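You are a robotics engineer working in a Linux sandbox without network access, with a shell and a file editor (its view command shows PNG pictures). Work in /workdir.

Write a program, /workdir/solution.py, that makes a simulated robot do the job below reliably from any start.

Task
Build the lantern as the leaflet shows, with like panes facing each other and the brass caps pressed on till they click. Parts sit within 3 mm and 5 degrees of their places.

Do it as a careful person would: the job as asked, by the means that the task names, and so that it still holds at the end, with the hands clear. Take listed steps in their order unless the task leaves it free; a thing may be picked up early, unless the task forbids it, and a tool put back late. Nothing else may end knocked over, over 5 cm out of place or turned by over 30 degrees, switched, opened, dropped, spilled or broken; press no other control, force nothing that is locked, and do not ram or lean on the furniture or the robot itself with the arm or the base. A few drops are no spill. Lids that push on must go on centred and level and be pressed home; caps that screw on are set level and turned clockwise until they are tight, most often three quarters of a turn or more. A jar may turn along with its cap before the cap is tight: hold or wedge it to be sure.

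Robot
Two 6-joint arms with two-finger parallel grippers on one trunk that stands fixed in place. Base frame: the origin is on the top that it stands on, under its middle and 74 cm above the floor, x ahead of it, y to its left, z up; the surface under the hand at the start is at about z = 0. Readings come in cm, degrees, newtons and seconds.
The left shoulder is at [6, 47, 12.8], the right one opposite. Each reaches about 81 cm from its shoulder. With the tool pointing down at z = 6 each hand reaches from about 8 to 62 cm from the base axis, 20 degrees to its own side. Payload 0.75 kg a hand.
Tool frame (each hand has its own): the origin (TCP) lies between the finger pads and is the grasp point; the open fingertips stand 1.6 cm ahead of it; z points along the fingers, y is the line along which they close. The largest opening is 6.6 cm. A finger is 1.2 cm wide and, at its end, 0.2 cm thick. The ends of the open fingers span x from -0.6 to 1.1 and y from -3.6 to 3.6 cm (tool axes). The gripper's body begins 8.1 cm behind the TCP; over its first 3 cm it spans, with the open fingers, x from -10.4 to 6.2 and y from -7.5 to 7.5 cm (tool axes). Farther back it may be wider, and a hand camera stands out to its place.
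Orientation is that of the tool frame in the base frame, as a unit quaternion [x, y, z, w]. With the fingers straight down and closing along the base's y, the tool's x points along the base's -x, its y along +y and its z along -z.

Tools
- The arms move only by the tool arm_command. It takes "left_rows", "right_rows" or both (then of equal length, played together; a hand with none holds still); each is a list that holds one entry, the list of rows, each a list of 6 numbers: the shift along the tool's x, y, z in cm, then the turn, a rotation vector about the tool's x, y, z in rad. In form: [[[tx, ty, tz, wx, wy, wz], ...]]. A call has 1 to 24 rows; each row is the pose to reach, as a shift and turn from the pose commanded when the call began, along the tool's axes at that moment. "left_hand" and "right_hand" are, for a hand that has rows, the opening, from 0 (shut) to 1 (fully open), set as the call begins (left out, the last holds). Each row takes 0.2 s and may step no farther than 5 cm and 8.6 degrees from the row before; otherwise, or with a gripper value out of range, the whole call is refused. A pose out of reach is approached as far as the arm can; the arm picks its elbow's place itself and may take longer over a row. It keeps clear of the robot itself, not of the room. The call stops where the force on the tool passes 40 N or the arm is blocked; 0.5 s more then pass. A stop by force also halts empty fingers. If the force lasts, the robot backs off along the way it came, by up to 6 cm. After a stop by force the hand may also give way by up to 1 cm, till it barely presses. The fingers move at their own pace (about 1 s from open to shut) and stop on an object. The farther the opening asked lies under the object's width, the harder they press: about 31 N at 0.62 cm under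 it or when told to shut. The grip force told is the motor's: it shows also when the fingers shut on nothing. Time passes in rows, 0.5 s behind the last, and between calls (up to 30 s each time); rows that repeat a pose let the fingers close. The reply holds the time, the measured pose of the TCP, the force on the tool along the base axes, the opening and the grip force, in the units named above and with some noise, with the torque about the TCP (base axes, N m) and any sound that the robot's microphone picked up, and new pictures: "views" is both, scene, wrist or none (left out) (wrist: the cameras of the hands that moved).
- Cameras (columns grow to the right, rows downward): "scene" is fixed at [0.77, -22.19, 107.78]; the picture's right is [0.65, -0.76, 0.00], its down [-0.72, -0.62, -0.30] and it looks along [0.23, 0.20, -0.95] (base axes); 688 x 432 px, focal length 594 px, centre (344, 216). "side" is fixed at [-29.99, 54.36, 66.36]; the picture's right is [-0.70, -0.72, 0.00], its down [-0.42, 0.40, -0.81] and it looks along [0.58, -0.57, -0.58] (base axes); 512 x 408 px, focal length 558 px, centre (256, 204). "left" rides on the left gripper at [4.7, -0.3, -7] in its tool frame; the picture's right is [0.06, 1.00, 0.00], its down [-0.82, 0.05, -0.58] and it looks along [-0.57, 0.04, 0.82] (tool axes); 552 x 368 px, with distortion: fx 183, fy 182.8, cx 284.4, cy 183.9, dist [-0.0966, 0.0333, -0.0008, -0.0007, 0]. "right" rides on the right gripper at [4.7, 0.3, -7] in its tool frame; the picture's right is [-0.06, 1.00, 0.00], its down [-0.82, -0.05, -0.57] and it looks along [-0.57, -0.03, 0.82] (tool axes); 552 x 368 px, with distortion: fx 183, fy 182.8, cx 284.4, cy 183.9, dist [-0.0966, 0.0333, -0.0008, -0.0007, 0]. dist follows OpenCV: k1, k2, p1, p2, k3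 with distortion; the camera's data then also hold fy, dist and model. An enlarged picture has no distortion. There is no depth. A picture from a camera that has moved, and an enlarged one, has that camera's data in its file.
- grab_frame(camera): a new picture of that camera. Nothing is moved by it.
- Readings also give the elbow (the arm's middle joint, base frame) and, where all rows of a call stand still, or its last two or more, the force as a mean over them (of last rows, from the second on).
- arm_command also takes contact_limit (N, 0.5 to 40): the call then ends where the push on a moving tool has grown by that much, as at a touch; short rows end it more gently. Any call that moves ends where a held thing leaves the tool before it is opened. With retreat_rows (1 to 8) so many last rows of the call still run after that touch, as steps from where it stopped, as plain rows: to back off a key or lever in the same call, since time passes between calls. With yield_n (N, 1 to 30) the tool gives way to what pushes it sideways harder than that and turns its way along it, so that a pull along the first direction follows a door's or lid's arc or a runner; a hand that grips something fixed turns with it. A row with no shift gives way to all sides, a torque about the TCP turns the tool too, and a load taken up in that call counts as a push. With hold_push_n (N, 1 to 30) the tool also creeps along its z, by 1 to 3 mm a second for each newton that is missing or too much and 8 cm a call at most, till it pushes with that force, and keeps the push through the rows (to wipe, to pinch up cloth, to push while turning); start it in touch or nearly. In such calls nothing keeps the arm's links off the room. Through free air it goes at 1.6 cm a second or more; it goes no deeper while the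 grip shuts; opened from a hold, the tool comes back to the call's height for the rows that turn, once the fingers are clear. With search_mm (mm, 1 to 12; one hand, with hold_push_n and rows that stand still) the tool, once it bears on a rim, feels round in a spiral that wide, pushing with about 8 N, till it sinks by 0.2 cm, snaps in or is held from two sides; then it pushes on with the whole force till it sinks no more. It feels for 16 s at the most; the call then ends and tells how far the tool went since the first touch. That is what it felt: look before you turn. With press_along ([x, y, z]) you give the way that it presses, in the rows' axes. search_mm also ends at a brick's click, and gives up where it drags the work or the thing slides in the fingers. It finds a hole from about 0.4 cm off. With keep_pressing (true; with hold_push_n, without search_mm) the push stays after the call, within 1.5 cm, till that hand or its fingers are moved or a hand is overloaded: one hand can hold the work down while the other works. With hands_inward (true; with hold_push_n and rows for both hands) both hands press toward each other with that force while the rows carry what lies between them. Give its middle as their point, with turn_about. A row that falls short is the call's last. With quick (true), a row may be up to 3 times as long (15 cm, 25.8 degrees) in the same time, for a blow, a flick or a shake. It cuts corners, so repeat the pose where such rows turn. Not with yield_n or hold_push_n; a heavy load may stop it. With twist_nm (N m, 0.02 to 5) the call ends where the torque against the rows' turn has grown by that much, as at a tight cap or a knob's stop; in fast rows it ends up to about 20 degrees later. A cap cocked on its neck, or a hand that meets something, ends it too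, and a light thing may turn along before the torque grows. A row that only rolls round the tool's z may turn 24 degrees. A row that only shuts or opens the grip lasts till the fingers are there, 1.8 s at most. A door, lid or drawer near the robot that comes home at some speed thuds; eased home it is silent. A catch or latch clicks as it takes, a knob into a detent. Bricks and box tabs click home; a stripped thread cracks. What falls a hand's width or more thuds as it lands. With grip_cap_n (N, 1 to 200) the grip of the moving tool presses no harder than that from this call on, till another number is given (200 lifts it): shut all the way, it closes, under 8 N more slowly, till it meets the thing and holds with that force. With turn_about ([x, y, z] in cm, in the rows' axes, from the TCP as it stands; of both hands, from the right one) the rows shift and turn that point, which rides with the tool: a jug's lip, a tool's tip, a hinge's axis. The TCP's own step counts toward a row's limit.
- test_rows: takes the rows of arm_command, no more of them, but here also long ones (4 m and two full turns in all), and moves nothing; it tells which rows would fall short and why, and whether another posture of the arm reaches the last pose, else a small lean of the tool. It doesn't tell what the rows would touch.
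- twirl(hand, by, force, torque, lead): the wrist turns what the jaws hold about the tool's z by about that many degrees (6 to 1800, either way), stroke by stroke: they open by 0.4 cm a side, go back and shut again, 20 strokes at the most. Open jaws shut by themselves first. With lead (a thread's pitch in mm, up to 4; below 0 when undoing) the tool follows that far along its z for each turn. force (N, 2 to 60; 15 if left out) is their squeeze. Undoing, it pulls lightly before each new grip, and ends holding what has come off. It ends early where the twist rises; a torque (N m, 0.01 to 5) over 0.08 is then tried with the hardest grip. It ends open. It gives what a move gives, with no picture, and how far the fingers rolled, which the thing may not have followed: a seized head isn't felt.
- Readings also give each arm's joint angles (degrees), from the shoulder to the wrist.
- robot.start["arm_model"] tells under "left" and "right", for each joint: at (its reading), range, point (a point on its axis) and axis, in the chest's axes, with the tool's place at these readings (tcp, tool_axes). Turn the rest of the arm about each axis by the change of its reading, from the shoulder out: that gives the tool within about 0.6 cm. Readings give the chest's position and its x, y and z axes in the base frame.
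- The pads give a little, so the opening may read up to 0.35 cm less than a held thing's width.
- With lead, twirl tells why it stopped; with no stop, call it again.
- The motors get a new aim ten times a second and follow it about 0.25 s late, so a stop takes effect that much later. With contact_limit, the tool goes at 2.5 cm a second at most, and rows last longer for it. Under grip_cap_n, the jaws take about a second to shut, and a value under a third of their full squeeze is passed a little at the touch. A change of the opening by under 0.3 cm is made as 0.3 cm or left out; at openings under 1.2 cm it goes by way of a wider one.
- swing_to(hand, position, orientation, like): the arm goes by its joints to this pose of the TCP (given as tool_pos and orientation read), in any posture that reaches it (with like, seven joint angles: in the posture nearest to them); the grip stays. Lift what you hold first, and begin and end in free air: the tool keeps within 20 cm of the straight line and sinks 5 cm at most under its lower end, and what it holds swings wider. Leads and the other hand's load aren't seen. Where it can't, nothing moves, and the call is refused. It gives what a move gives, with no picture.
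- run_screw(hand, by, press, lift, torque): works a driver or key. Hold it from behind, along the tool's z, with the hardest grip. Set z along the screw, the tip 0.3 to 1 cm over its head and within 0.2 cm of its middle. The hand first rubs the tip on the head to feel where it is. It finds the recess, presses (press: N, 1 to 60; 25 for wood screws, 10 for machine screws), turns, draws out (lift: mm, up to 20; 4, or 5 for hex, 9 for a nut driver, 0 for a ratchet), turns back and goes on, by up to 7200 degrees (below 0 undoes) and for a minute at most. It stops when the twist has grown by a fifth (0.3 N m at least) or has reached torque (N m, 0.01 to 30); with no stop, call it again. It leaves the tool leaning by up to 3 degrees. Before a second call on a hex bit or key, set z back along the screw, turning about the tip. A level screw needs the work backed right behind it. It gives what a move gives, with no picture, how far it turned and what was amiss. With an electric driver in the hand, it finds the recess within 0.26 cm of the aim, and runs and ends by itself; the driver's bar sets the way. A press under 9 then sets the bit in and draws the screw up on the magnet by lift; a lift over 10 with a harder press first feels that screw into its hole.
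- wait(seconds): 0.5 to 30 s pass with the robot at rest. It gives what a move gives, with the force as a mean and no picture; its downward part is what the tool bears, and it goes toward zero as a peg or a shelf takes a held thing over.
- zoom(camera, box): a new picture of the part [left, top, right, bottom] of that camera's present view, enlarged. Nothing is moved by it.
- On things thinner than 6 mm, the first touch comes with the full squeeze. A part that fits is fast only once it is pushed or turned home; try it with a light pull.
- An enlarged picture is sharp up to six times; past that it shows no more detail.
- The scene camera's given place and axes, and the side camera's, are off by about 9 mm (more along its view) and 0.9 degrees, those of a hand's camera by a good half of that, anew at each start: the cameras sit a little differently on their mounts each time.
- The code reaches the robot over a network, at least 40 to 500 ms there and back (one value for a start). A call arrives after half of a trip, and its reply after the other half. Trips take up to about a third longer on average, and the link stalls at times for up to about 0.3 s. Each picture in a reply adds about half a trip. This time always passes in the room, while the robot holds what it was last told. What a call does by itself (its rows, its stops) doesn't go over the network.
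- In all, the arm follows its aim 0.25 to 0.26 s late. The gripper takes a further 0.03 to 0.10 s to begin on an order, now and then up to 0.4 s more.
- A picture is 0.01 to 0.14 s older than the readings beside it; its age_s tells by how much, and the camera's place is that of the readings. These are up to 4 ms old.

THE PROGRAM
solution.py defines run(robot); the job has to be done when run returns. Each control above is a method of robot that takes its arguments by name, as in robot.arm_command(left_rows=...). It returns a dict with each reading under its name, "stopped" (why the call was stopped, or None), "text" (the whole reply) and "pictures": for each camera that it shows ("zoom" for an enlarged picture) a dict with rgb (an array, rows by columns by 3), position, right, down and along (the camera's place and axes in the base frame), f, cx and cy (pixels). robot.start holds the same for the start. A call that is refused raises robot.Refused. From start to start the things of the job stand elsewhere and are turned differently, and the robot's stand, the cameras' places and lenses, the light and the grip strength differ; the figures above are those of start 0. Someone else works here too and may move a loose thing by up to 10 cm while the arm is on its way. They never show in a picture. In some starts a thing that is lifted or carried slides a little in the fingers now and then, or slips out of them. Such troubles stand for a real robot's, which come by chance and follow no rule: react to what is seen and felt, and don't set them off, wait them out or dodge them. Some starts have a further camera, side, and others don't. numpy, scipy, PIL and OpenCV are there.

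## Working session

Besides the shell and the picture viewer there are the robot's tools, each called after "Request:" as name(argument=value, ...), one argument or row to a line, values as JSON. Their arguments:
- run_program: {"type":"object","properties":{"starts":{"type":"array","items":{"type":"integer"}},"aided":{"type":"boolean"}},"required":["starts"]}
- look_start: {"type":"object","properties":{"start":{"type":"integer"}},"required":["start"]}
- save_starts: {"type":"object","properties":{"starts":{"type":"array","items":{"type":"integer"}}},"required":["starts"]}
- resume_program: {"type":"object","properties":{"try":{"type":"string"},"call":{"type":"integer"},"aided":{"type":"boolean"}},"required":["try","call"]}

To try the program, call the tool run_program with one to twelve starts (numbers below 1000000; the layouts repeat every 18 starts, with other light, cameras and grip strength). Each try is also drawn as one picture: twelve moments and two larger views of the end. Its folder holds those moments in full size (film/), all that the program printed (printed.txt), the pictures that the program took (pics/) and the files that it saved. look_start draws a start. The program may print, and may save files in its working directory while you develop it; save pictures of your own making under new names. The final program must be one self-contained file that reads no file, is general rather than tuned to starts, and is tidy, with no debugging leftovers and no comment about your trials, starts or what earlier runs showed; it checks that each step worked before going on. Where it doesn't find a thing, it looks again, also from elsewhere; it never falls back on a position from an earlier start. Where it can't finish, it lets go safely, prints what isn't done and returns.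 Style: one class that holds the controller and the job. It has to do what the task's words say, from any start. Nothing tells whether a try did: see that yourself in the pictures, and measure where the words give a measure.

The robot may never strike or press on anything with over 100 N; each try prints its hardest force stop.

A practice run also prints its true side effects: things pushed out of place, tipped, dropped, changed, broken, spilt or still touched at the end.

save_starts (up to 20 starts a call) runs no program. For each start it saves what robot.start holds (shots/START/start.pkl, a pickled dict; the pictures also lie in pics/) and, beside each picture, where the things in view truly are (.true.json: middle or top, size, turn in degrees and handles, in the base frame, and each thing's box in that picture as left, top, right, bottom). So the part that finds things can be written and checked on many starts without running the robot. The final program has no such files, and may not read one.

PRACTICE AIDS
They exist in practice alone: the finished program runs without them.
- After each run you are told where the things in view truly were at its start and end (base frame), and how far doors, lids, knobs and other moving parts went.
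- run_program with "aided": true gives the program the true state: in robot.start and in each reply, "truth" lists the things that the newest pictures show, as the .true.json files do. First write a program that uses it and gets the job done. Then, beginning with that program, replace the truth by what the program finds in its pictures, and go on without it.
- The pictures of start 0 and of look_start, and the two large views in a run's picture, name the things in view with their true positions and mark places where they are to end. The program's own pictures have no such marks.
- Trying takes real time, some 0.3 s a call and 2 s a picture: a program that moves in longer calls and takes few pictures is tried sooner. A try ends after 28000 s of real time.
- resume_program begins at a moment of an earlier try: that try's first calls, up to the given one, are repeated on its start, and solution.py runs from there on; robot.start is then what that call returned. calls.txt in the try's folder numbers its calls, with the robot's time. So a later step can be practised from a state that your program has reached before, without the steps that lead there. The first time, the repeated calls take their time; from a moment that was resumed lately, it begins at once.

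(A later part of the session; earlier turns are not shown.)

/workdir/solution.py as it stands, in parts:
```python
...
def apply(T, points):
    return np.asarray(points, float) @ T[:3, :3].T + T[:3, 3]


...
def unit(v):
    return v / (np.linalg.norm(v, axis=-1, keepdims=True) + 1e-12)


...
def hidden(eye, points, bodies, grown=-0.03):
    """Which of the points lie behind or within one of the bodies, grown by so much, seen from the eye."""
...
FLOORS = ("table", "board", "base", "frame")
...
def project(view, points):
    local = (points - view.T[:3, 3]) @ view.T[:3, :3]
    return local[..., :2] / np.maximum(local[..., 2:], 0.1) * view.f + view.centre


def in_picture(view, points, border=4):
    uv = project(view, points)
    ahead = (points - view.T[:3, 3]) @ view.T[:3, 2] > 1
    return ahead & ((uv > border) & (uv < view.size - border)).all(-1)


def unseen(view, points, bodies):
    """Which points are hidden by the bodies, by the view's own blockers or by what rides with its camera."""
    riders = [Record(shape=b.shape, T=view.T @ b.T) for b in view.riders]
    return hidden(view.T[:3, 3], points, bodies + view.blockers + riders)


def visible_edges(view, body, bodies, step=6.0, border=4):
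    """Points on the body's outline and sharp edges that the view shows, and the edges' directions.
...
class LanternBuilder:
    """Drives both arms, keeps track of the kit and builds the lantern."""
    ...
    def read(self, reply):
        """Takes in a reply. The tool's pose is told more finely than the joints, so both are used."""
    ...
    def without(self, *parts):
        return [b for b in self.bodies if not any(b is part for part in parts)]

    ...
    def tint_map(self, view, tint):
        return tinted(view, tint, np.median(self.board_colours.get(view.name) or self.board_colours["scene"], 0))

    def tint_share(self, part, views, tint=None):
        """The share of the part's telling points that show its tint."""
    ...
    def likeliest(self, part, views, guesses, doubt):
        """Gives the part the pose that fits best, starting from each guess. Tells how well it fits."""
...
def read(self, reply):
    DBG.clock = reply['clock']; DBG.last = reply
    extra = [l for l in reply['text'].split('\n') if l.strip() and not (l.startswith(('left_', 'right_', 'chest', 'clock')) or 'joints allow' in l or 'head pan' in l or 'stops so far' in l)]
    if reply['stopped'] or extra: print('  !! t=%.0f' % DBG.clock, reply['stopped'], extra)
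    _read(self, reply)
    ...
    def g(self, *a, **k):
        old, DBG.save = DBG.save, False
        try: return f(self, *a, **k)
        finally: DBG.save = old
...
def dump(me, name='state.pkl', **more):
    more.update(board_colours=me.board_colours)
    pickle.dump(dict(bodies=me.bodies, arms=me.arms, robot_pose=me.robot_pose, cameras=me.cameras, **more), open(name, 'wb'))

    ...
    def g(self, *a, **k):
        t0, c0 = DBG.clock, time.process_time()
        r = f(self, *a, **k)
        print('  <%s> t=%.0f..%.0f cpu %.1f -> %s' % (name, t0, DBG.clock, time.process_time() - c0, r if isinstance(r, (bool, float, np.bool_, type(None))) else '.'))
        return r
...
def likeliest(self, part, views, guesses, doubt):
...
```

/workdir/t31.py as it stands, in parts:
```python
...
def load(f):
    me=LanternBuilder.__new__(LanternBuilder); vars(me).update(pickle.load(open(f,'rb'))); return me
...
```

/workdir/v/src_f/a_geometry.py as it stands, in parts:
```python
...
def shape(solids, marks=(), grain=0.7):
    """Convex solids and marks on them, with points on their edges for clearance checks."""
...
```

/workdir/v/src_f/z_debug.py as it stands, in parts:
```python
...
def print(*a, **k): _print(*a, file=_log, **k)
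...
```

```bash
cd /workdir && grep '!! t=1309' runs/044_start251/log.txt | cut -c1-900; awk '$2>1303 && $2<1316' runs/044_start251/calls.txt | cut -c1-260; awk '$2>1353 && $2<1361' runs/044_start251/calls.txt | cut -c1-260; ls runs/044_start251/ov | sed -n '160,175p'; ls runs/044_start251/film
```

```text
  !! t=1309 stopped in row 5 (right hand): the force on the tool passed its limit at 42 N (the readings are from after the stop); the commanded pose is now the measured one ['stopped in row 5 (right hand): the force on the tool passed its limit at 42 N (the readings are from after the stop); the commanded pose is now the measured one']
659 1305.2 s arm_command
660 1305.2 s zoom
661 1307.0 s arm_command
662 1309.0 s arm_command
663 1309.8 s swing_to
664 1311.4 s arm_command
665 1311.5 s zoom
666 1311.6 s zoom
667 1315.1 s arm_command
668 1315.2 s zoom
670 1353.5 s arm_command
671 1353.6 s zoom
672 1355.4 s arm_command
673 1357.0 s arm_command
674 1358.6 s arm_command
675 1360.4 s arm_command
166_cap.jpg
167.jpg
168.jpg
169.jpg
170.jpg
171.jpg
172.jpg
173.jpg
174.jpg
175.jpg
176.jpg
177.jpg
178.jpg
179.jpg
like062.pkl
like065.pkl
00_0s.png
01_51s.png
02_108s.png
03_142s.png
04_229s.png
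05_323s.png
06_502s.png
07_697s.png
08_956s.png
09_1122s.png
10_1311s.png
11_1491s.png
```

```bash
cd /workdir && python3 -c "
import cv2,numpy as np
a=cv2.imread('runs/044_start251/ov/163.jpg'); b=cv2.imread('runs/044_start251/ov/167.jpg'); c=cv2.imread('runs/044_start251/film/10_1311s.png'); d=cv2.imread('runs/044_start251/ov/164.jpg')
print(a.shape,b.shape,c.shape,d.shape)
top=np.hstack([a,b]); 
c=cv2.resize(c[180:400,100:430],None,fx=2,fy=2,interpolation=cv2.INTER_CUBIC)
W=max(top.shape[1],d.shape[1],c.shape[1])
pad=lambda i: cv2.copyMakeBorder(i,0,0,0,W-i.shape[1],0)
cv2.imwrite('v/c251.png',np.vstack([pad(top),pad(d),pad(c)]))
"
```

```text
(372, 552, 3) (372, 552, 3) (400, 640, 3) (432, 1752, 3)
```

View /workdir/v/c251.png

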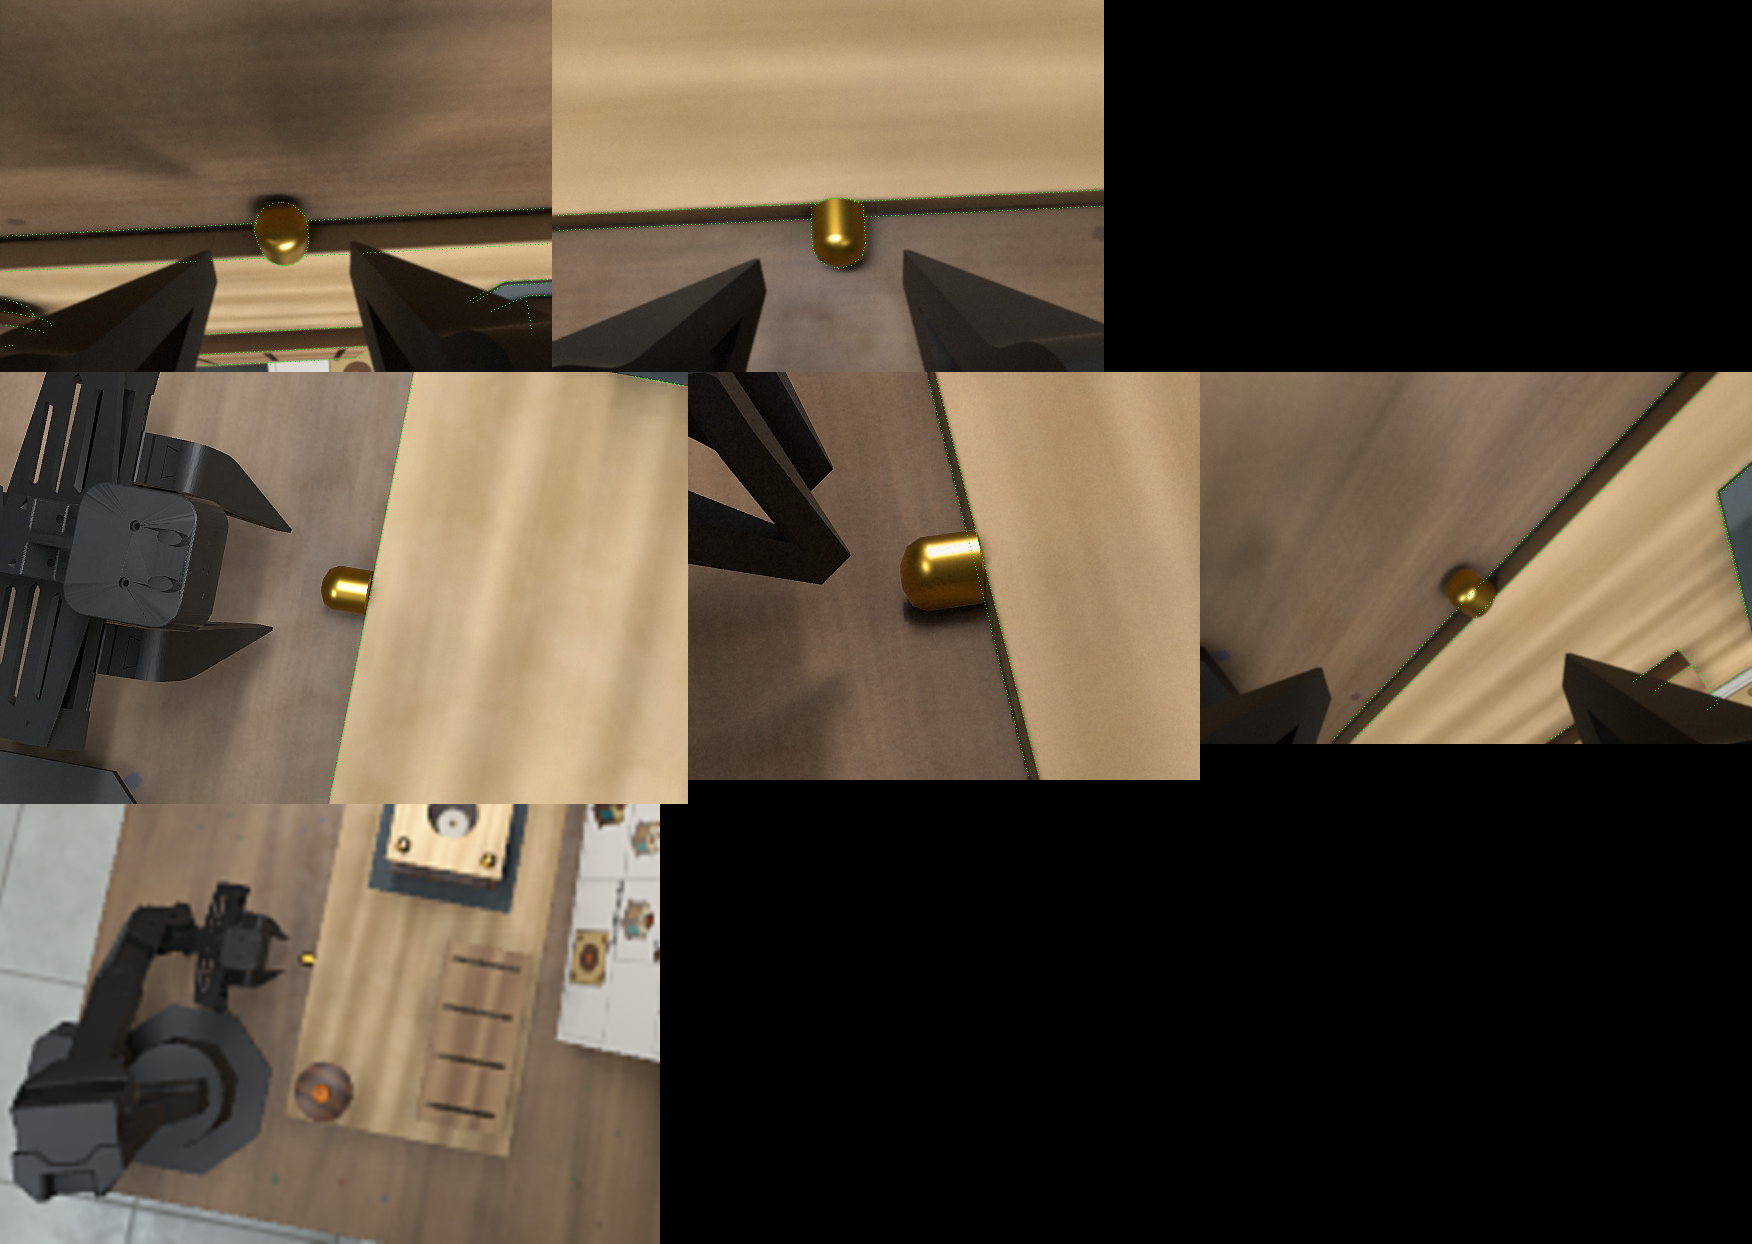

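```bash
cd /workdir && grep -n -B10 -A12 '<take> t=792..830' runs/044_start249/log.txt | cut -c1-200; echo ======; grep -n -B10 -A22 '!! t=1013' runs/044_start249/log.txt | cut -c1-200;  echo ======; grep -n -B10 -A12 '<take> t=949..999' runs/044_start250/log.txt | cut -c1-200; echo ======; grep -n -B42 -A4 '<put> t=362..448' runs/044_start250/log.txt | cut -c1-200
```

```text
320-  <put> t=742..782 cpu 7.7 -> True
321-  [98] t=792 left 0.67/492 d0.06 right 0.71/705 d0.06 scene 0.72/874 d1.17 side 0.74/833 d0.29 | frame 0.78/966 [0.08 0.   0.03 0.02 0.11 0.07] base 0.65/237 [ 0.01 -0.01 -0.    0.    0.    0.03] 
322-   sits frame 0.78 [0.08 0.   0.03 0.02 0.11 0.03]
323-  <sits> t=792..792 cpu 2.0 -> True
324-  <fit> t=714..792 cpu 11.9 -> True
325-STATE 395 t=792
326-FIT cap [  0.41 -24.43   1.39] ('right', np.float64(0.9), array([-0., -0., -1.]), array([ 1.  ,  0.02, -0.  ]))
327-  <travel> t=792..830 cpu 0.2 -> True
328-  [99] t=830 right 0.46/160 d0.11 | cap 0.08/37 [ 0.14 -0.02 -0.    0.06  0.05  0.01]
329-   inspect cap 0.08 0.00
330:  <take> t=792..830 cpu 0.5 -> False
331-  <post_hand> t=830..836 cpu 1.0 -> True
332-  [100] t=836 side 0.53/130 d0.09 right 0.73/270 d0.13 | 
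333-   likeliest cap 1 score 0.13 tint 0.00 [  1.01 -24.3    2.66] [0.02 0.   1.  ] ['side', 'right']
334-   likeliest cap 1 score 0.14 tint 0.00 [  1.03 -24.3    2.7 ] [0.03 0.01 1.  ] ['side', 'right']
335-  <examine> t=830..836 cpu 1.7 -> False
336-  <travel> t=836..844 cpu 0.3 -> True
337-  <travel> t=844..853 cpu 0.3 -> True
338-  [103] t=853 scene 0.74/793 d0.87 | 
339-  [104] t=853 scene 0.73/1195 d1.05 | 
340-  [105] t=853 scene 0.75/1033 d1.01 | 
341-  [106] t=853 side 0.57/595 d0.16 | 
342-  [107] t=853 side 0.59/686 d0.12 | 
======
395-  <fit> t=928..991 cpu 8.2 -> True
396-STATE 471 t=991
397-FIT cap [-11.23 -34.68   1.53] ('right', np.float64(1.27), array([-0.08, -0.25, -0.97]), array([-0.29, -0.92,  0.26]))
398-  <travel> t=991..998 cpu 0.2 -> True
399-  [118] t=998 right 0.70/134 d0.09 | cap 0.64/27 [-0.02 -0.02 -0.   -0.07 -0.13  0.02]
400-   inspect cap 0.64 0.96
401-  <settle> t=998..1001 cpu 0.0 -> 0.020492743770192702
402-  <settle> t=1001..1004 cpu 0.0 -> 0.08072726427188377
403-   shut 1.71
404-  <take> t=991..1006 cpu 0.6 -> True
405:  !! t=1013 stopped in row 11 (right hand): the held thing left the tool; the commanded pose is now the measured one ['stopped in row 11 (right hand): the held thing left the tool; the commanded p
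406-  <travel> t=1008..1014 cpu 0.8 -> False
407-  <put> t=1008..1014 cpu 0.8 -> False
408-  <post_hand> t=1014..1020 cpu 0.8 -> True
409-  [119] t=1020 scene 0.60/160 d0.21 side 0.63/142 d0.11 right 0.59/296 d0.12 | 
410-   likeliest cap 1 score 0.00 tint 0.00 [-11.24 -34.72   2.53] [ 0.02 -0.04  1.  ] ['scene', 'side', 'right']
411-   likeliest cap 1 score 0.00 tint 0.00 [-11.22 -34.72   2.52] [ 0.02 -0.04  1.  ] ['scene', 'side', 'right']
412-  <examine> t=1014..1020 cpu 1.9 -> False
413-  <travel> t=1020..1026 cpu 0.1 -> True
414-  <travel> t=1026..1034 cpu 0.4 -> True
415-  [122] t=1034 scene 0.74/778 d1.03 | 
416-  [123] t=1034 scene 0.72/1177 d1.18 | 
417-  [124] t=1034 scene 0.75/1032 d1.14 | 
418-  [125] t=1034 side 0.57/566 d0.15 | 
419-  [126] t=1034 side 0.60/652 d0.11 | 
420-  [127] t=1034 side 0.58/494 d0.13 | 
421-  <post_hand> t=1034..1045 cpu 0.7 -> True
422-  [128] t=1045 scene 0.77/244 d0.49 right 0.75/95 d0.04 | 
423-   likeliest cap 13 score 1.05 tint 0.98 [-12.06 -28.02   2.31] [ 0.88 -0.48  0.05] ['scene', 'right']
424-   likeliest cap 1 score 1.04 tint 0.98 [-12.06 -28.02   2.32] [ 0.88 -0.48  0.05] ['scene', 'right']
425-  <examine> t=1034..1045 cpu 2.5 -> True
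426-  <search> t=1014..1045 cpu 7.0 -> True
427-FIT cap [-12.94 -27.54   2.26] ('right', np.float64(3.68), array([-0.01, -0.62, -0.79]), array([-0.01, -0.79,  0.62]))
======
426-  <sits> t=949..949 cpu 0.8 -> True
427-  <fit> t=888..949 cpu 7.1 -> True
428-STATE 546 t=949
429-FIT cap [ 10.9  -45.49  -0.09] ('right', np.float64(1.06), array([-0., -0., -1.]), array([ 0.88,  0.48, -0.  ]))
430-  <travel> t=949..990 cpu 0.7 -> True
431-  [127] t=990 right 0.40/173 d0.02 | cap 0.51/19 [ 0.31 -0.27 -0.    0.29  0.23 -0.01]
432-   inspect cap 0.51 0.88
433-  <settle> t=990..992 cpu 0.0 -> 0.09127694219573823
434-  <settle> t=992..994 cpu 0.0 -> 0.0657916877224542
435-   shut 2.14
436:  <take> t=949..999 cpu 1.1 -> False
437-  <post_hand> t=999..1003 cpu 0.6 -> True
438-  [128] t=1003 scene 0.37/110 d0.09 side 0.64/200 d0.50 right 0.52/340 d0.04 | 
439-   likeliest cap 1 score 0.62 tint 0.67 [ 11.05 -45.55   0.85] [0.06 0.03 1.  ] ['scene', 'side', 'right']
440-   likeliest cap 1 score 0.62 tint 0.67 [ 11.05 -45.54   0.84] [0.06 0.03 1.  ] ['scene', 'side', 'right']
441-  <examine> t=999..1003 cpu 1.6 -> False
442-  <travel> t=1003..1009 cpu 0.2 -> True
443-  <travel> t=1009..1017 cpu 0.1 -> True
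444-  [131] t=1017 scene 0.69/554 d1.25 | 
445-  [132] t=1017 scene 0.73/1097 d1.22 | 
446-  [133] t=1017 scene 0.67/1102 d0.87 | 
447-  [134] t=1017 side 0.72/566 d1.15 | 
448-  [135] t=1017 side 0.72/993 d1.24 | 
======
161-   sits post 0.72 [ 0.03 -0.01  0.01 -0.07  0.05 -0.33]
162-  <sits> t=336..336 cpu 1.4 -> True
163-  <fit> t=215..336 cpu 13.6 -> True
164-ROOM cap [-9.81 -0.61  1.62] 1.64
165-ROOM cap [ 3.01 13.12  1.49] 2.09
166-STATE 162 t=336
167-FIT post [ 8.5 29.5  3.2] ('left', np.float64(1.39), array([-0.  , -0.72, -0.69]), array([ 0.  ,  0.69, -0.72]))
168-  <travel> t=336..353 cpu 0.2 -> True
169-  [68] t=353 left 0.62/726 d0.07 | post 0.76/99 [ 0.03 -0.05 -0.01  0.01 -0.09 -0.37]
170-   inspect post 0.76 0.92
171-  <settle> t=353..355 cpu 0.0 -> 0.05856742673199667
172-  <settle> t=355..358 cpu 0.0 -> 0.09780521438619648
173-   shut 2.11
174-  <take> t=336..360 cpu 0.7 -> True
175-  <travel> t=362..377 cpu 0.6 -> True
176-  <post_hand> t=377..381 cpu 0.8 -> True
177-  [69] t=381 left 0.65/792 d0.15 right 0.72/816 d0.02 scene 0.71/1081 d1.02 side 0.66/624 d0.64 | post 0.74/581 [-0.03 -0.02  0.   -0.6  -0.28 -0.38] base 0.68/698 [ 0.02  0.    0.   -0.    0.    
178-  <settle> t=381..385 cpu 0.0 -> 0.09886820135396858
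179-  <settle> t=385..386 cpu 0.0 -> 0.053018113944085385
180-  [70] t=386 left 0.63/769 d0.17 right 0.69/770 d0.02 scene 0.71/1068 d1.01 side 0.65/618 d0.61 | post 0.72/596 [-0.02  0.03 -0.05  0.08  0.05  0.03] base 0.66/715 [ 0.   -0.01  0.   -0.01  0.01 -
181-  <settle> t=386..389 cpu 0.0 -> 0.05475377296128057
182-   entered [-0.01 -0.   -0.21] [  5.3 -20.4   2.6]
183-  <settle> t=392..395 cpu 0.0 -> 0.08156310245686313
184-  [71] t=395 left 0.64/764 d0.13 right 0.71/774 d0.02 scene 0.71/1069 d1.01 side 0.65/618 d0.60 | post 0.72/594 [ 0.   -0.05  0.03 -0.09 -0.05 -0.11] base 0.67/710 [-0.   -0.    0.   -0.01  0.01 -
185-  <settle> t=395..401 cpu 0.0 -> 0.05945814723722135
186-   entered [ 0.02 -0.07 -0.17] [  3.5 -22.9   3.6]
187-  <settle> t=404..407 cpu 0.0 -> 0.13745168907744038
188-  [72] t=407 left 0.65/770 d0.14 right 0.69/758 d0.02 scene 0.71/1058 d0.98 side 0.65/620 d0.58 | post 0.73/600 [ 0.01  0.04 -0.    0.16  0.1  -0.03] base 0.66/715 [ 0.   -0.    0.   -0.01  0.01 -
189-  <settle> t=407..413 cpu 0.0 -> 0.18617359894317323
190-   entered [ 0.15 -0.27 -0.01] [-3.7 13.4  6. ]
191-  <settle> t=416..418 cpu 0.0 -> 0.1823335568388244
192-  [73] t=418 left 0.64/762 d0.14 right 0.70/792 d0.04 scene 0.71/1074 d0.98 side 0.65/618 d0.54 | post 0.71/604 [-0.33  0.11  0.06  0.88  2.64 -0.35] base 0.66/705 [-0.    0.   -0.   -0.01  0.01  
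193-  <settle> t=418..422 cpu 0.0 -> 0.03559020229351747
194-   entered [ 0.11 -0.26  0.05] [  2.4 -11.5   0.8]
195-  <settle> t=425..427 cpu 0.0 -> 0.219569110889458
196-  [74] t=427 left 0.65/776 d0.12 right 0.69/766 d0.03 scene 0.71/1064 d1.00 side 0.65/620 d0.61 | post 0.72/611 [-0.01 -0.02  0.01 -0.09  0.08 -0.  ] base 0.66/703 [ 0.   -0.   -0.   -0.01  0.01  
197-  <settle> t=427..433 cpu 0.0 -> 0.057941958867813816
198-   entered [ 0.23 -0.03  0.07] [-0.1  3.6 -0.6]
199-  <settle> t=436..438 cpu 0.0 -> 0.1765003041273353
200-  [75] t=438 left 0.64/784 d0.12 right 0.70/764 d0.03 scene 0.71/1057 d0.97 side 0.65/616 d0.60 | post 0.72/614 [-0.05 -0.03  0.01 -0.11  0.05 -0.05] base 0.67/712 [-0.   -0.    0.   -0.01  0.01  
201-  <settle> t=438..445 cpu 0.0 -> 0.17244030523555032
202-   entered [-0.09 -0.   -0.35] [ 0.6  1.8 -3.9]
203:  <put> t=362..448 cpu 14.4 -> False
204-  <travel> t=448..458 cpu 0.6 -> True
205-  <post_hand> t=458..464 cpu 0.5 -> True
206-  [76] t=464 left 0.61/650 d0.10 right 0.66/797 d0.01 | post 0.70/469 [ 0.05  0.03 -0.01  0.26 -0.19 -0.64]
207-  <settle> t=464..467 cpu 0.0 -> 0.13831140628636124
```

```bash
cd /workdir && sed -n 449,470p runs/044_start250/log.txt | cut -c1-200; grep -n 'likeliest cap' runs/044_start250/log.txt | head -12 | cut -c1-200; sed -n 208,245p runs/044_start250/log.txt | grep -E 'FIT|entered|put|REARR' | cut -c1-200; ls runs/044_start250/ov | grep -E '^(12[7-9]|13|14)'
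```

```text
  [136] t=1017 side 0.73/747 d0.83 | 
  <post_hand> t=1017..1024 cpu 0.7 -> True
  [137] t=1024 scene 0.39/216 d0.28 side 0.64/206 d0.51 right 0.48/190 d0.03 | 
   likeliest cap 13 score 0.76 tint 0.79 [ 11.05 -45.66   0.91] [-0.05  1.    0.01] ['scene', 'side', 'right']
   likeliest cap 1 score 0.77 tint 0.79 [ 11.05 -45.67   0.91] [-0.05  1.    0.  ] ['scene', 'side', 'right']
  <examine> t=1017..1024 cpu 2.9 -> True
  <search> t=999..1024 cpu 7.2 -> True
FIT cap [ 11.1  -46.66   0.9 ] ('right', np.float64(3.66), array([ 0.02, -0.98, -0.21]), array([-0.  ,  0.21, -0.98]))
  <travel> t=1024..1034 cpu 0.2 -> True
  [140] t=1034 right 0.59/108 d0.05 | cap 0.67/45 [ 0.03  0.    0.    0.44  0.02 -0.42]
   inspect cap 0.67 0.96
  <settle> t=1034..1036 cpu 0.0 -> 0.15504981436036216
  <settle> t=1036..1039 cpu 0.0 -> 0.10422961310081241
   shut 1.68
  <take> t=1024..1041 cpu 0.5 -> True
  <travel> t=1042..1053 cpu 0.7 -> True
  <post_hand> t=1053..1058 cpu 0.5 -> True
  [141] t=1058 left 0.62/321 d0.05 right 0.73/400 d0.10 | cap 0.67/117 [-0.03 -0.03  0.08  0.48  1.95 -0.08] base 0.00/0 [0. 0. 0. 0. 0. 0.] frame 0.74/355 [-0.04  0.01  0.04  0.03 -0.55  0.16] post 0
  <settle> t=1058..1061 cpu 0.0 -> 0.09360907931958462
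  <settle> t=1061..1062 cpu 0.0 -> 0.06955501030923025
  [142] t=1062 left 0.58/321 d0.03 right 0.78/292 d0.08 | cap 0.68/129 [-0.02 -0.   -0.    0.01  0.2  -0.03] base 0.00/0 [0. 0. 0. 0. 0. 0.] frame 0.75/227 [-0.    0.01  0.    0.02  0.05  0.16] post 0
  <settle> t=1062..1066 cpu 0.0 -> 0.03153092401590593
67:   likeliest cap 13 score 1.01 tint 0.95 [-9.98 -0.58  2.61] [-0.15  0.03  0.99] ['scene', 'side', 'right']
68:   likeliest cap 1 score 1.01 tint 0.95 [-9.99 -0.58  2.61] [-0.18  0.03  0.98] ['scene', 'side', 'right']
73:   likeliest cap 13 score 1.07 tint 0.96 [ 2.99 13.13  2.48] [-0.03  0.02  1.  ] ['scene', 'side', 'left']
74:   likeliest cap 1 score 1.07 tint 0.96 [ 2.98 13.13  2.49] [-0.03  0.02  1.  ] ['scene', 'side', 'left']
79:   likeliest cap 26 score 0.97 tint 0.99 [-14.12 -18.     2.65] [-0.   -0.03  1.  ] ['scene', 'side', 'right']
80:   likeliest cap 1 score 0.97 tint 0.97 [-14.13 -18.01   2.65] [-0.02 -0.04  1.  ] ['scene', 'side', 'right']
87:   likeliest cap 13 score 0.93 tint 0.86 [ 10.95 -45.47   0.92] [0.05 0.04 1.  ] ['right', 'right']
88:   likeliest cap 1 score 0.93 tint 0.84 [ 10.96 -45.46   0.91] [0.05 0.03 1.  ] ['right', 'right']
439:   likeliest cap 1 score 0.62 tint 0.67 [ 11.05 -45.55   0.85] [0.06 0.03 1.  ] ['scene', 'side', 'right']
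440:   likeliest cap 1 score 0.62 tint 0.67 [ 11.05 -45.54   0.84] [0.06 0.03 1.  ] ['scene', 'side', 'right']
452:   likeliest cap 13 score 0.76 tint 0.79 [ 11.05 -45.66   0.91] [-0.05  1.    0.01] ['scene', 'side', 'right']
453:   likeliest cap 1 score 0.77 tint 0.79 [ 11.05 -45.67   0.91] [-0.05  1.    0.  ] ['scene', 'side', 'right']
   entered [-0.07 -0.02 -1.02] [-0.1 -1.3  3.2]
  <put> t=448..477 cpu 3.7 -> True
FIT post [ 8.46 29.5   3.19] ('left', np.float64(1.39), array([-0.  , -0.72, -0.69]), array([-0.  , -0.69,  0.72]))
   entered [-0.07  0.01 -1.13] [0.9 0.5 3.8]
127.jpg
128.jpg
129_cap.jpg
130_cap.jpg
131.jpg
132.jpg
133.jpg
134.jpg
135.jpg
136.jpg
137.jpg
139_cap.jpg
140.jpg
141.jpg
142.jpg
143.jpg
144.jpg
145.jpg
146.jpg
147.jpg
148.jpg
149.jpg
```

```bash
cd /workdir && ls runs/044_start250/ov | grep -E '_cap' | head; python3 -c "
import cv2,numpy as np,glob
fs=sorted(glob.glob('runs/044_start250/ov/0*_cap.jpg'))[-1:]+['runs/044_start250/ov/127.jpg','runs/044_start250/ov/130_cap.jpg','runs/044_start250/ov/139_cap.jpg']
ims=[cv2.imread(f) for f in fs]; print(fs)
W=max(i.shape[1] for i in ims)
pad=lambda i: cv2.copyMakeBorder(i,0,0,0,W-i.shape[1],0)
cv2.imwrite('v/c250.png',np.vstack([pad(i) for i in ims]))
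"
```

```text
043_cap.jpg
046_cap.jpg
049_cap.jpg
052_cap.jpg
129_cap.jpg
130_cap.jpg
139_cap.jpg
['runs/044_start250/ov/052_cap.jpg', 'runs/044_start250/ov/127.jpg', 'runs/044_start250/ov/130_cap.jpg', 'runs/044_start250/ov/139_cap.jpg']
```

View /workdir/v/c250.png

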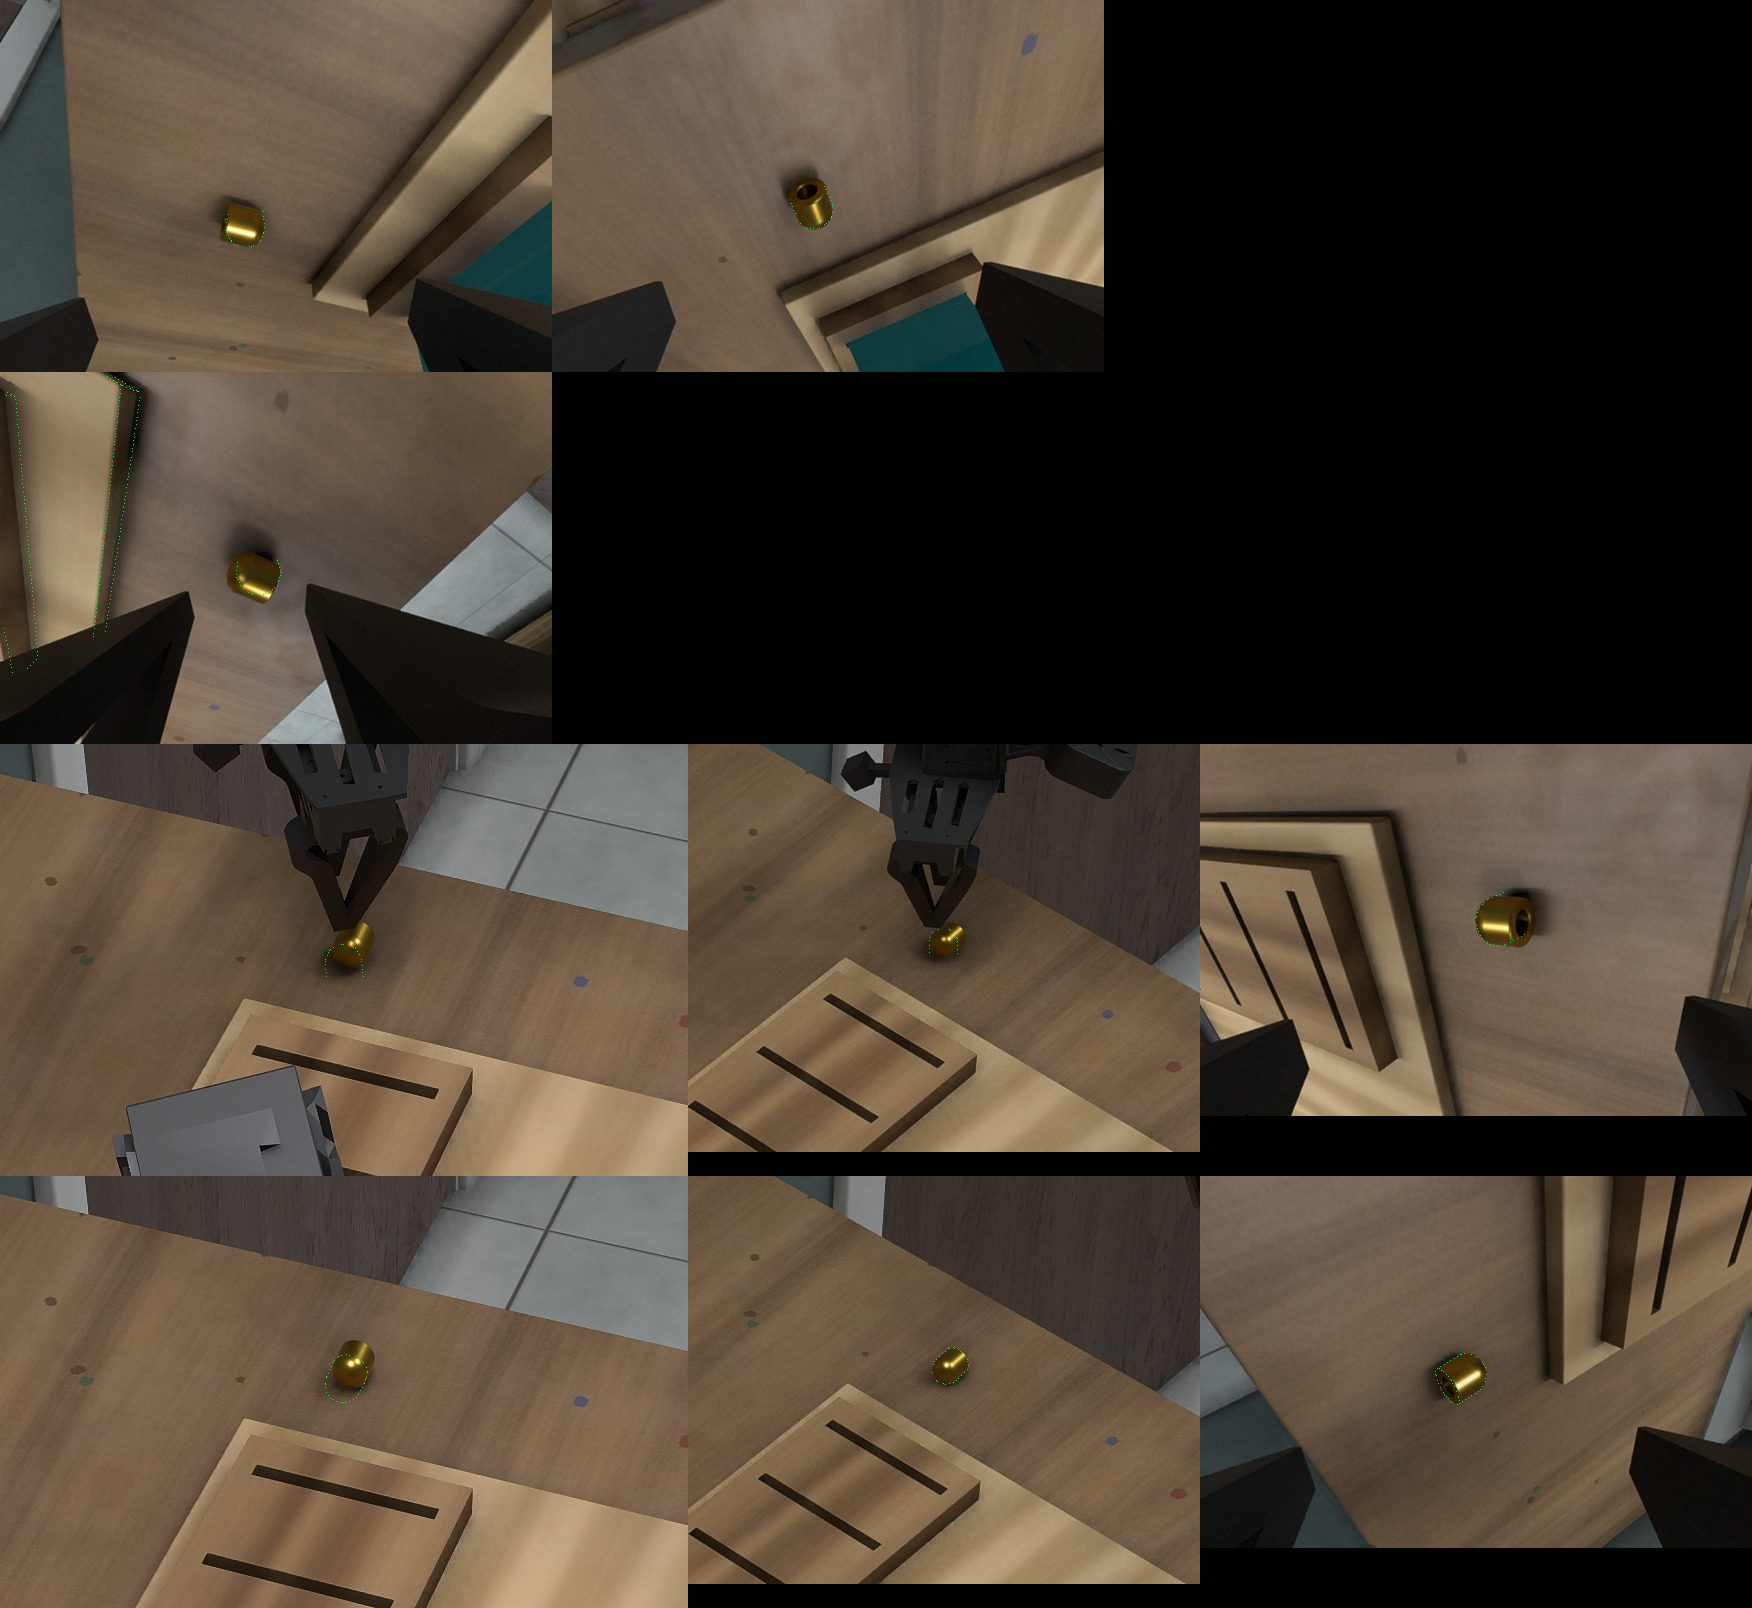

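```bash
cd /workdir && ls runs/044_start250/ov/*.pkl; sed -n 80,92p runs/044_start250/log.txt | cut -c1-200; cat > t40.py <<'EOF'
import sys, pickle, os
os.chdir('/tmp')
src=open('/workdir/solution.py').read().split('# ======== development hooks')[0]
exec(src)
np.set_printoptions(precision=2, suppress=True, linewidth=200)
D=pickle.load(open(sys.argv[1],'rb'))
me=LanternBuilder.__new__(LanternBuilder); me.bodies=D['bodies']; me.board_colours=D['colours']; me.rng=np.random.default_rng(0)
views=D['views']
for v in views:
    v.image=cv2.GaussianBlur(np.sqrt(v.rgb.astype(np.float32) + 4), (0, 0), 0.7); v.maps={}
    print(v.name, v.match, v.count, np.sqrt(np.diag(v.fitted))[:3], np.degrees(np.sqrt(np.diag(v.fitted))[3:]))
part=D['part']
for T in D['guesses']:
    s=me.likeliest(part,views,[T],D['doubt'])
    print('%.2f'%s, 'match %.2f/%d tint %.2f'%(part.match,part.count,me.tint_share(part,views)), apply(T,part.shape.centre), T[:3,2], '->', apply(part.T,part.shape.centre), part.T[:3,2])
EOF
python3 t40.py /workdir/$(ls runs/044_start250/ov/like05*.pkl | head -1)
```

```text
runs/044_start250/ov/like036.pkl
runs/044_start250/ov/like039.pkl
runs/044_start250/ov/like042.pkl
runs/044_start250/ov/like045.pkl
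runs/044_start250/ov/like048.pkl
runs/044_start250/ov/like051.pkl
runs/044_start250/ov/like080.pkl
runs/044_start250/ov/like081.pkl
runs/044_start250/ov/like138.pkl
   likeliest cap 1 score 0.97 tint 0.97 [-14.13 -18.01   2.65] [-0.02 -0.04  1.  ] ['scene', 'side', 'right']
  <examine> t=144..150 cpu 4.8 -> True
  <search> t=144..150 cpu 5.1 -> True
  <post_hand> t=150..160 cpu 0.8 -> True
  <post_hand> t=160..160 cpu 0.1 -> False
  <post_hand> t=160..164 cpu 0.8 -> True
  [50] t=164 right 0.43/226 d0.07 right 0.51/218 d0.04 | 
   likeliest cap 13 score 0.93 tint 0.86 [ 10.95 -45.47   0.92] [0.05 0.04 1.  ] ['right', 'right']
   likeliest cap 1 score 0.93 tint 0.84 [ 10.96 -45.46   0.91] [0.05 0.03 1.  ] ['right', 'right']
  <examine> t=150..164 cpu 3.4 -> True
  <search> t=150..164 cpu 3.6 -> True
STATE 67 t=164
FIT candle [ -8.43 -18.17   1.53] ('right', np.float64(0.31), array([ 0.,  0., -1.]), array([-0.69, -0.73, -0.  ]))
right 0.4258222 226 [0.11 0.06 0.08] [0.19 0.18 0.14]
right 0.51106197 218 [0.08 0.08 0.09] [0.19 0.14 0.15]
0.78 match 0.54/54 tint 0.80 [ 10.25 -45.25   1.  ] [0. 0. 1.] -> [ 10.98 -45.71   1.19] [ 0.05 -0.03  1.  ]
0.76 match 0.52/48 tint 0.82 [ 10.25 -45.38   0.9 ] [ 0. -1.  0.] -> [ 10.94 -45.68   0.62] [-0.01 -1.   -0.01]
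0.62 match 0.37/58 tint 0.82 [ 10.32 -45.37   0.9 ] [ 0.5  -0.87  0.  ] -> [ 11.2  -45.6    0.67] [ 0.51 -0.86 -0.03]
0.62 match 0.36/60 tint 0.86 [ 10.37 -45.32   0.9 ] [ 0.87 -0.5   0.  ] -> [ 11.26 -45.71   0.86] [ 0.88 -0.47 -0.  ]
0.60 match 0.36/73 tint 0.82 [ 10.38 -45.25   0.9 ] [ 1. -0.  0.] -> [ 10.9  -45.47   1.06] [ 0.96  0.23 -0.16]
0.58 match 0.33/75 tint 0.82 [ 10.37 -45.18   0.9 ] [0.87 0.5  0.  ] -> [ 10.88 -45.46   1.  ] [ 0.78  0.6  -0.16]
0.68 match 0.42/72 tint 0.86 [ 10.32 -45.13   0.9 ] [0.5  0.87 0.  ] -> [ 10.9  -45.5    0.99] [0.49 0.87 0.06]
0.90 match 0.65/72 tint 0.84 [ 10.25 -45.12   0.9 ] [0. 1. 0.] -> [ 10.96 -45.47   0.96] [-0.02  1.   -0.01]
0.91 match 0.66/72 tint 0.84 [ 10.18 -45.13   0.9 ] [-0.5   0.87  0.  ] -> [ 10.95 -45.48   0.97] [-0.05  1.   -0.02]
0.65 match 0.41/64 tint 0.82 [ 10.13 -45.18   0.9 ] [-0.87  0.5   0.  ] -> [ 11.   -45.5    0.99] [-0.56  0.83 -0.02]
0.68 match 0.44/50 tint 0.80 [ 10.12 -45.25   0.9 ] [-1.  0.  0.] -> [ 10.89 -45.7    0.63] [-0.99 -0.12 -0.05]
0.57 match 0.33/54 tint 0.80 [ 10.13 -45.32   0.9 ] [-0.87 -0.5   0.  ] -> [ 10.63 -45.66   0.8 ] [-0.9  -0.44  0.04]
0.55 match 0.30/54 tint 0.82 [ 10.18 -45.37   0.9 ] [-0.5  -0.87  0.  ] -> [ 10.72 -45.73   0.76] [-0.45 -0.89  0.01]
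```

```bash
cd /workdir && cat > t41.py <<'EOF'
import sys, pickle, os, glob
os.chdir('/tmp')
src=open('/workdir/solution.py').read().split('# ======== development hooks')[0]
exec(src)
np.set_printoptions(precision=2, suppress=True, linewidth=200)
def spill(me, part, views):
    """share of points just outside the outline that show the tint"""
    found=[[]]
    for view in views:
        pts, dirs = visible_edges(view, part, me.without(part)+[part], 3.0)
        if not len(pts): continue
        world=apply(part.T, pts); c=apply(part.T, part.shape.centre); eye=view.T[:3,3]
        s=unit(c-eye); out=world-c; out-= (out@s)[:,None]*s
        p=world+0.2*unit(out)
        ok=in_picture(view,p)&~hidden(eye,eye+1.3*(p-eye),[part],0.1)&~unseen(view,p,[b for b in me.without(part) if b.kind not in FLOORS])
        col,row=project(view,p[ok]).astype(int).T
        found.append(me.tint_map(view,part.tint)[row,col])
    found=np.concatenate(found)
    return found.sum()/(len(found)+1)
out=[]
files=sorted(glob.glob('/workdir/runs/04[034]_*/ov/like*.pkl'))[int(sys.argv[1])::2]
for f in files:
    D=pickle.load(open(f,'rb'))
    part=D['part']
    if part.kind!='cap' or len(D['guesses'])<13: continue
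    me=LanternBuilder.__new__(LanternBuilder); me.bodies=D['bodies']; me.board_colours=D['colours']; me.rng=np.random.default_rng(0)
    views=D['views']
    for v in views:
        v.image=cv2.GaussianBlur(np.sqrt(v.rgb.astype(np.float32) + 4), (0, 0), 0.7); v.maps={}
    R=[]
    for T in D['guesses']+[g for g in D['guesses'] if g[2,2]>0.7]*2:
        s=me.likeliest(part,views,[T],D['doubt'])
        R.append((s,spill(me,part,views),part.T.copy()))
    out.append((f,[v.name for v in views],R))
    pickle.dump(out,open('/workdir/v/spill%s.pkl'%sys.argv[1],'wb'))
EOF
(OMP_NUM_THREADS=1 OPENBLAS_NUM_THREADS=1 timeout 560 python3 t41.py 0 & OMP_NUM_THREADS=1 OPENBLAS_NUM_THREADS=1 timeout 560 python3 t41.py 1; wait); cat > t42.py <<'EOF'
import pickle, numpy as np
A=sorted(pickle.load(open('/workdir/v/spill0.pkl','rb'))+pickle.load(open('/workdir/v/spill1.pkl','rb')),key=lambda a:a[0])
print(len(A))
for f,names,R in A:
    up=max([r for r in R if r[2][2,2]>0.7],key=lambda r:r[0]); ly=max([r for r in R if r[2][2,2]<=0.7],key=lambda r:r[0])
    rev=[r for r in R if r[2][2,2]<=0.7 and r[2][:3,2]@ly[2][:3,2]<0.9]; rev=max(rev,key=lambda r:r[0])
    if abs(up[0]-ly[0])<0.2 or ly[0]>up[0]:
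        print(f[14:-4],''.join(n[:2] for n in names),'up %.2f/%.2f  lying %.2f/%.2f other %.2f/%.2f'%(up[0],up[1],ly[0],ly[1],rev[0],rev[1]))
EOF
python3 t42.py
```

```text
153
040_start221/ov/like049 scsile up 0.91/0.00  lying 0.74/0.03 other 0.70/0.03
040_start223/ov/like041 scri up 1.07/0.00  lying 0.92/0.00 other 0.86/0.00
040_start224/ov/like075 sile up 1.05/0.00  lying 0.88/0.00 other 0.83/0.00
040_start226/ov/like045 scsiri up 0.76/0.23  lying 0.96/0.00 other 0.70/0.01
040_start227/ov/like040 rile up 0.95/0.00  lying 0.82/0.08 other 0.80/0.06
040_start227/ov/like049 scri up 0.78/0.18  lying 0.75/0.04 other 0.69/0.05
040_start228/ov/like051 scri up 0.77/0.17  lying 0.91/0.00 other 0.78/0.00
040_start229/ov/like047 scsile up 0.96/0.00  lying 0.80/0.00 other 0.79/0.00
040_start229/ov/like050 scsiri up 0.86/0.19  lying 0.94/0.00 other 0.75/0.09
040_start230/ov/like038 scri up 1.02/0.00  lying 0.88/0.00 other 0.81/0.00
040_start232/ov/like059 scri up 0.82/0.00  lying 0.93/0.00 other 0.81/0.00
040_start232/ov/like127 scsiri up 0.87/0.00  lying 0.73/0.08 other 0.71/0.02
043_start233/ov/like044 scsile up 0.86/0.00  lying 0.73/0.01 other 0.70/0.02
043_start233/ov/like047 scri up 0.89/0.03  lying 0.99/0.00 other 0.72/0.03
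043_start236/ov/like059 scri up 0.98/0.00  lying 0.81/0.00 other 0.77/0.00
043_start237/ov/like048 scsiri up 0.65/0.10  lying 0.80/0.08 other 0.65/0.08
043_start237/ov/like051 scsile up 0.34/0.05  lying 0.31/0.08 other 0.28/0.06
043_start238/ov/like038 scri up 0.84/0.00  lying 0.79/0.06 other 0.76/0.04
043_start238/ov/like041 siri up 1.12/0.00  lying 1.00/0.00 other 0.98/0.00
043_start239/ov/like041 scri up 0.96/0.00  lying 0.81/0.00 other 0.77/0.00
043_start240/ov/like047 scsiri up 0.94/0.02  lying 0.79/0.06 other 0.76/0.13
043_start242/ov/like051 scsiri up 0.98/0.00  lying 0.79/0.04 other 0.71/0.15
043_start247/ov/like048 scri up 0.69/0.20  lying 1.06/0.00 other 0.73/0.00
044_start238/ov/like038 scri up 0.82/0.00  lying 0.76/0.07 other 0.76/0.04
044_start238/ov/like041 siri up 1.12/0.00  lying 0.98/0.00 other 0.98/0.00
044_start239/ov/like041 scri up 0.97/0.00  lying 0.84/0.00 other 0.80/0.06
044_start244/ov/like041 scsiri up 0.70/0.16  lying 1.01/0.00 other 0.74/0.00
044_start245/ov/like041 scri up 1.00/0.00  lying 0.84/0.00 other 0.80/0.00
044_start245/ov/like044 scsiri up 0.85/0.00  lying 0.71/0.08 other 0.67/0.05
044_start245/ov/like047 lele up 0.18/0.00  lying 0.17/0.00 other 0.15/0.00
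044_start245/ov/like050 scri up 1.02/0.01  lying 0.85/0.01 other 0.75/0.01
044_start246/ov/like048 scri up 1.03/0.00  lying 0.86/0.00 other 0.77/0.00
044_start246/ov/like051 scri up 0.83/0.10  lying 1.01/0.00 other 0.78/0.12
044_start249/ov/like041 siri up 1.03/0.00  lying 0.95/0.00 other 0.94/0.00
044_start249/ov/like047 scsiri up 0.91/0.00  lying 0.74/0.04 other 0.70/0.07
044_start249/ov/like129 scri up 0.92/0.07  lying 1.06/0.00 other 0.86/0.00
044_start250/ov/like048 scsiri up 0.97/0.01  lying 0.84/0.02 other 0.82/0.02
044_start250/ov/like051 riri up 0.93/0.10  lying 0.91/0.00 other 0.76/0.08
044_start250/ov/like138 scsiri up 0.58/0.13  lying 0.76/0.10 other 0.62/0.08
044_start251/ov/like071 scle up 0.98/0.00  lying 0.86/0.00 other 0.76/0.00
044_start251/ov/like074 siri up 0.73/0.32  lying 0.89/0.00 other 0.76/0.05
```

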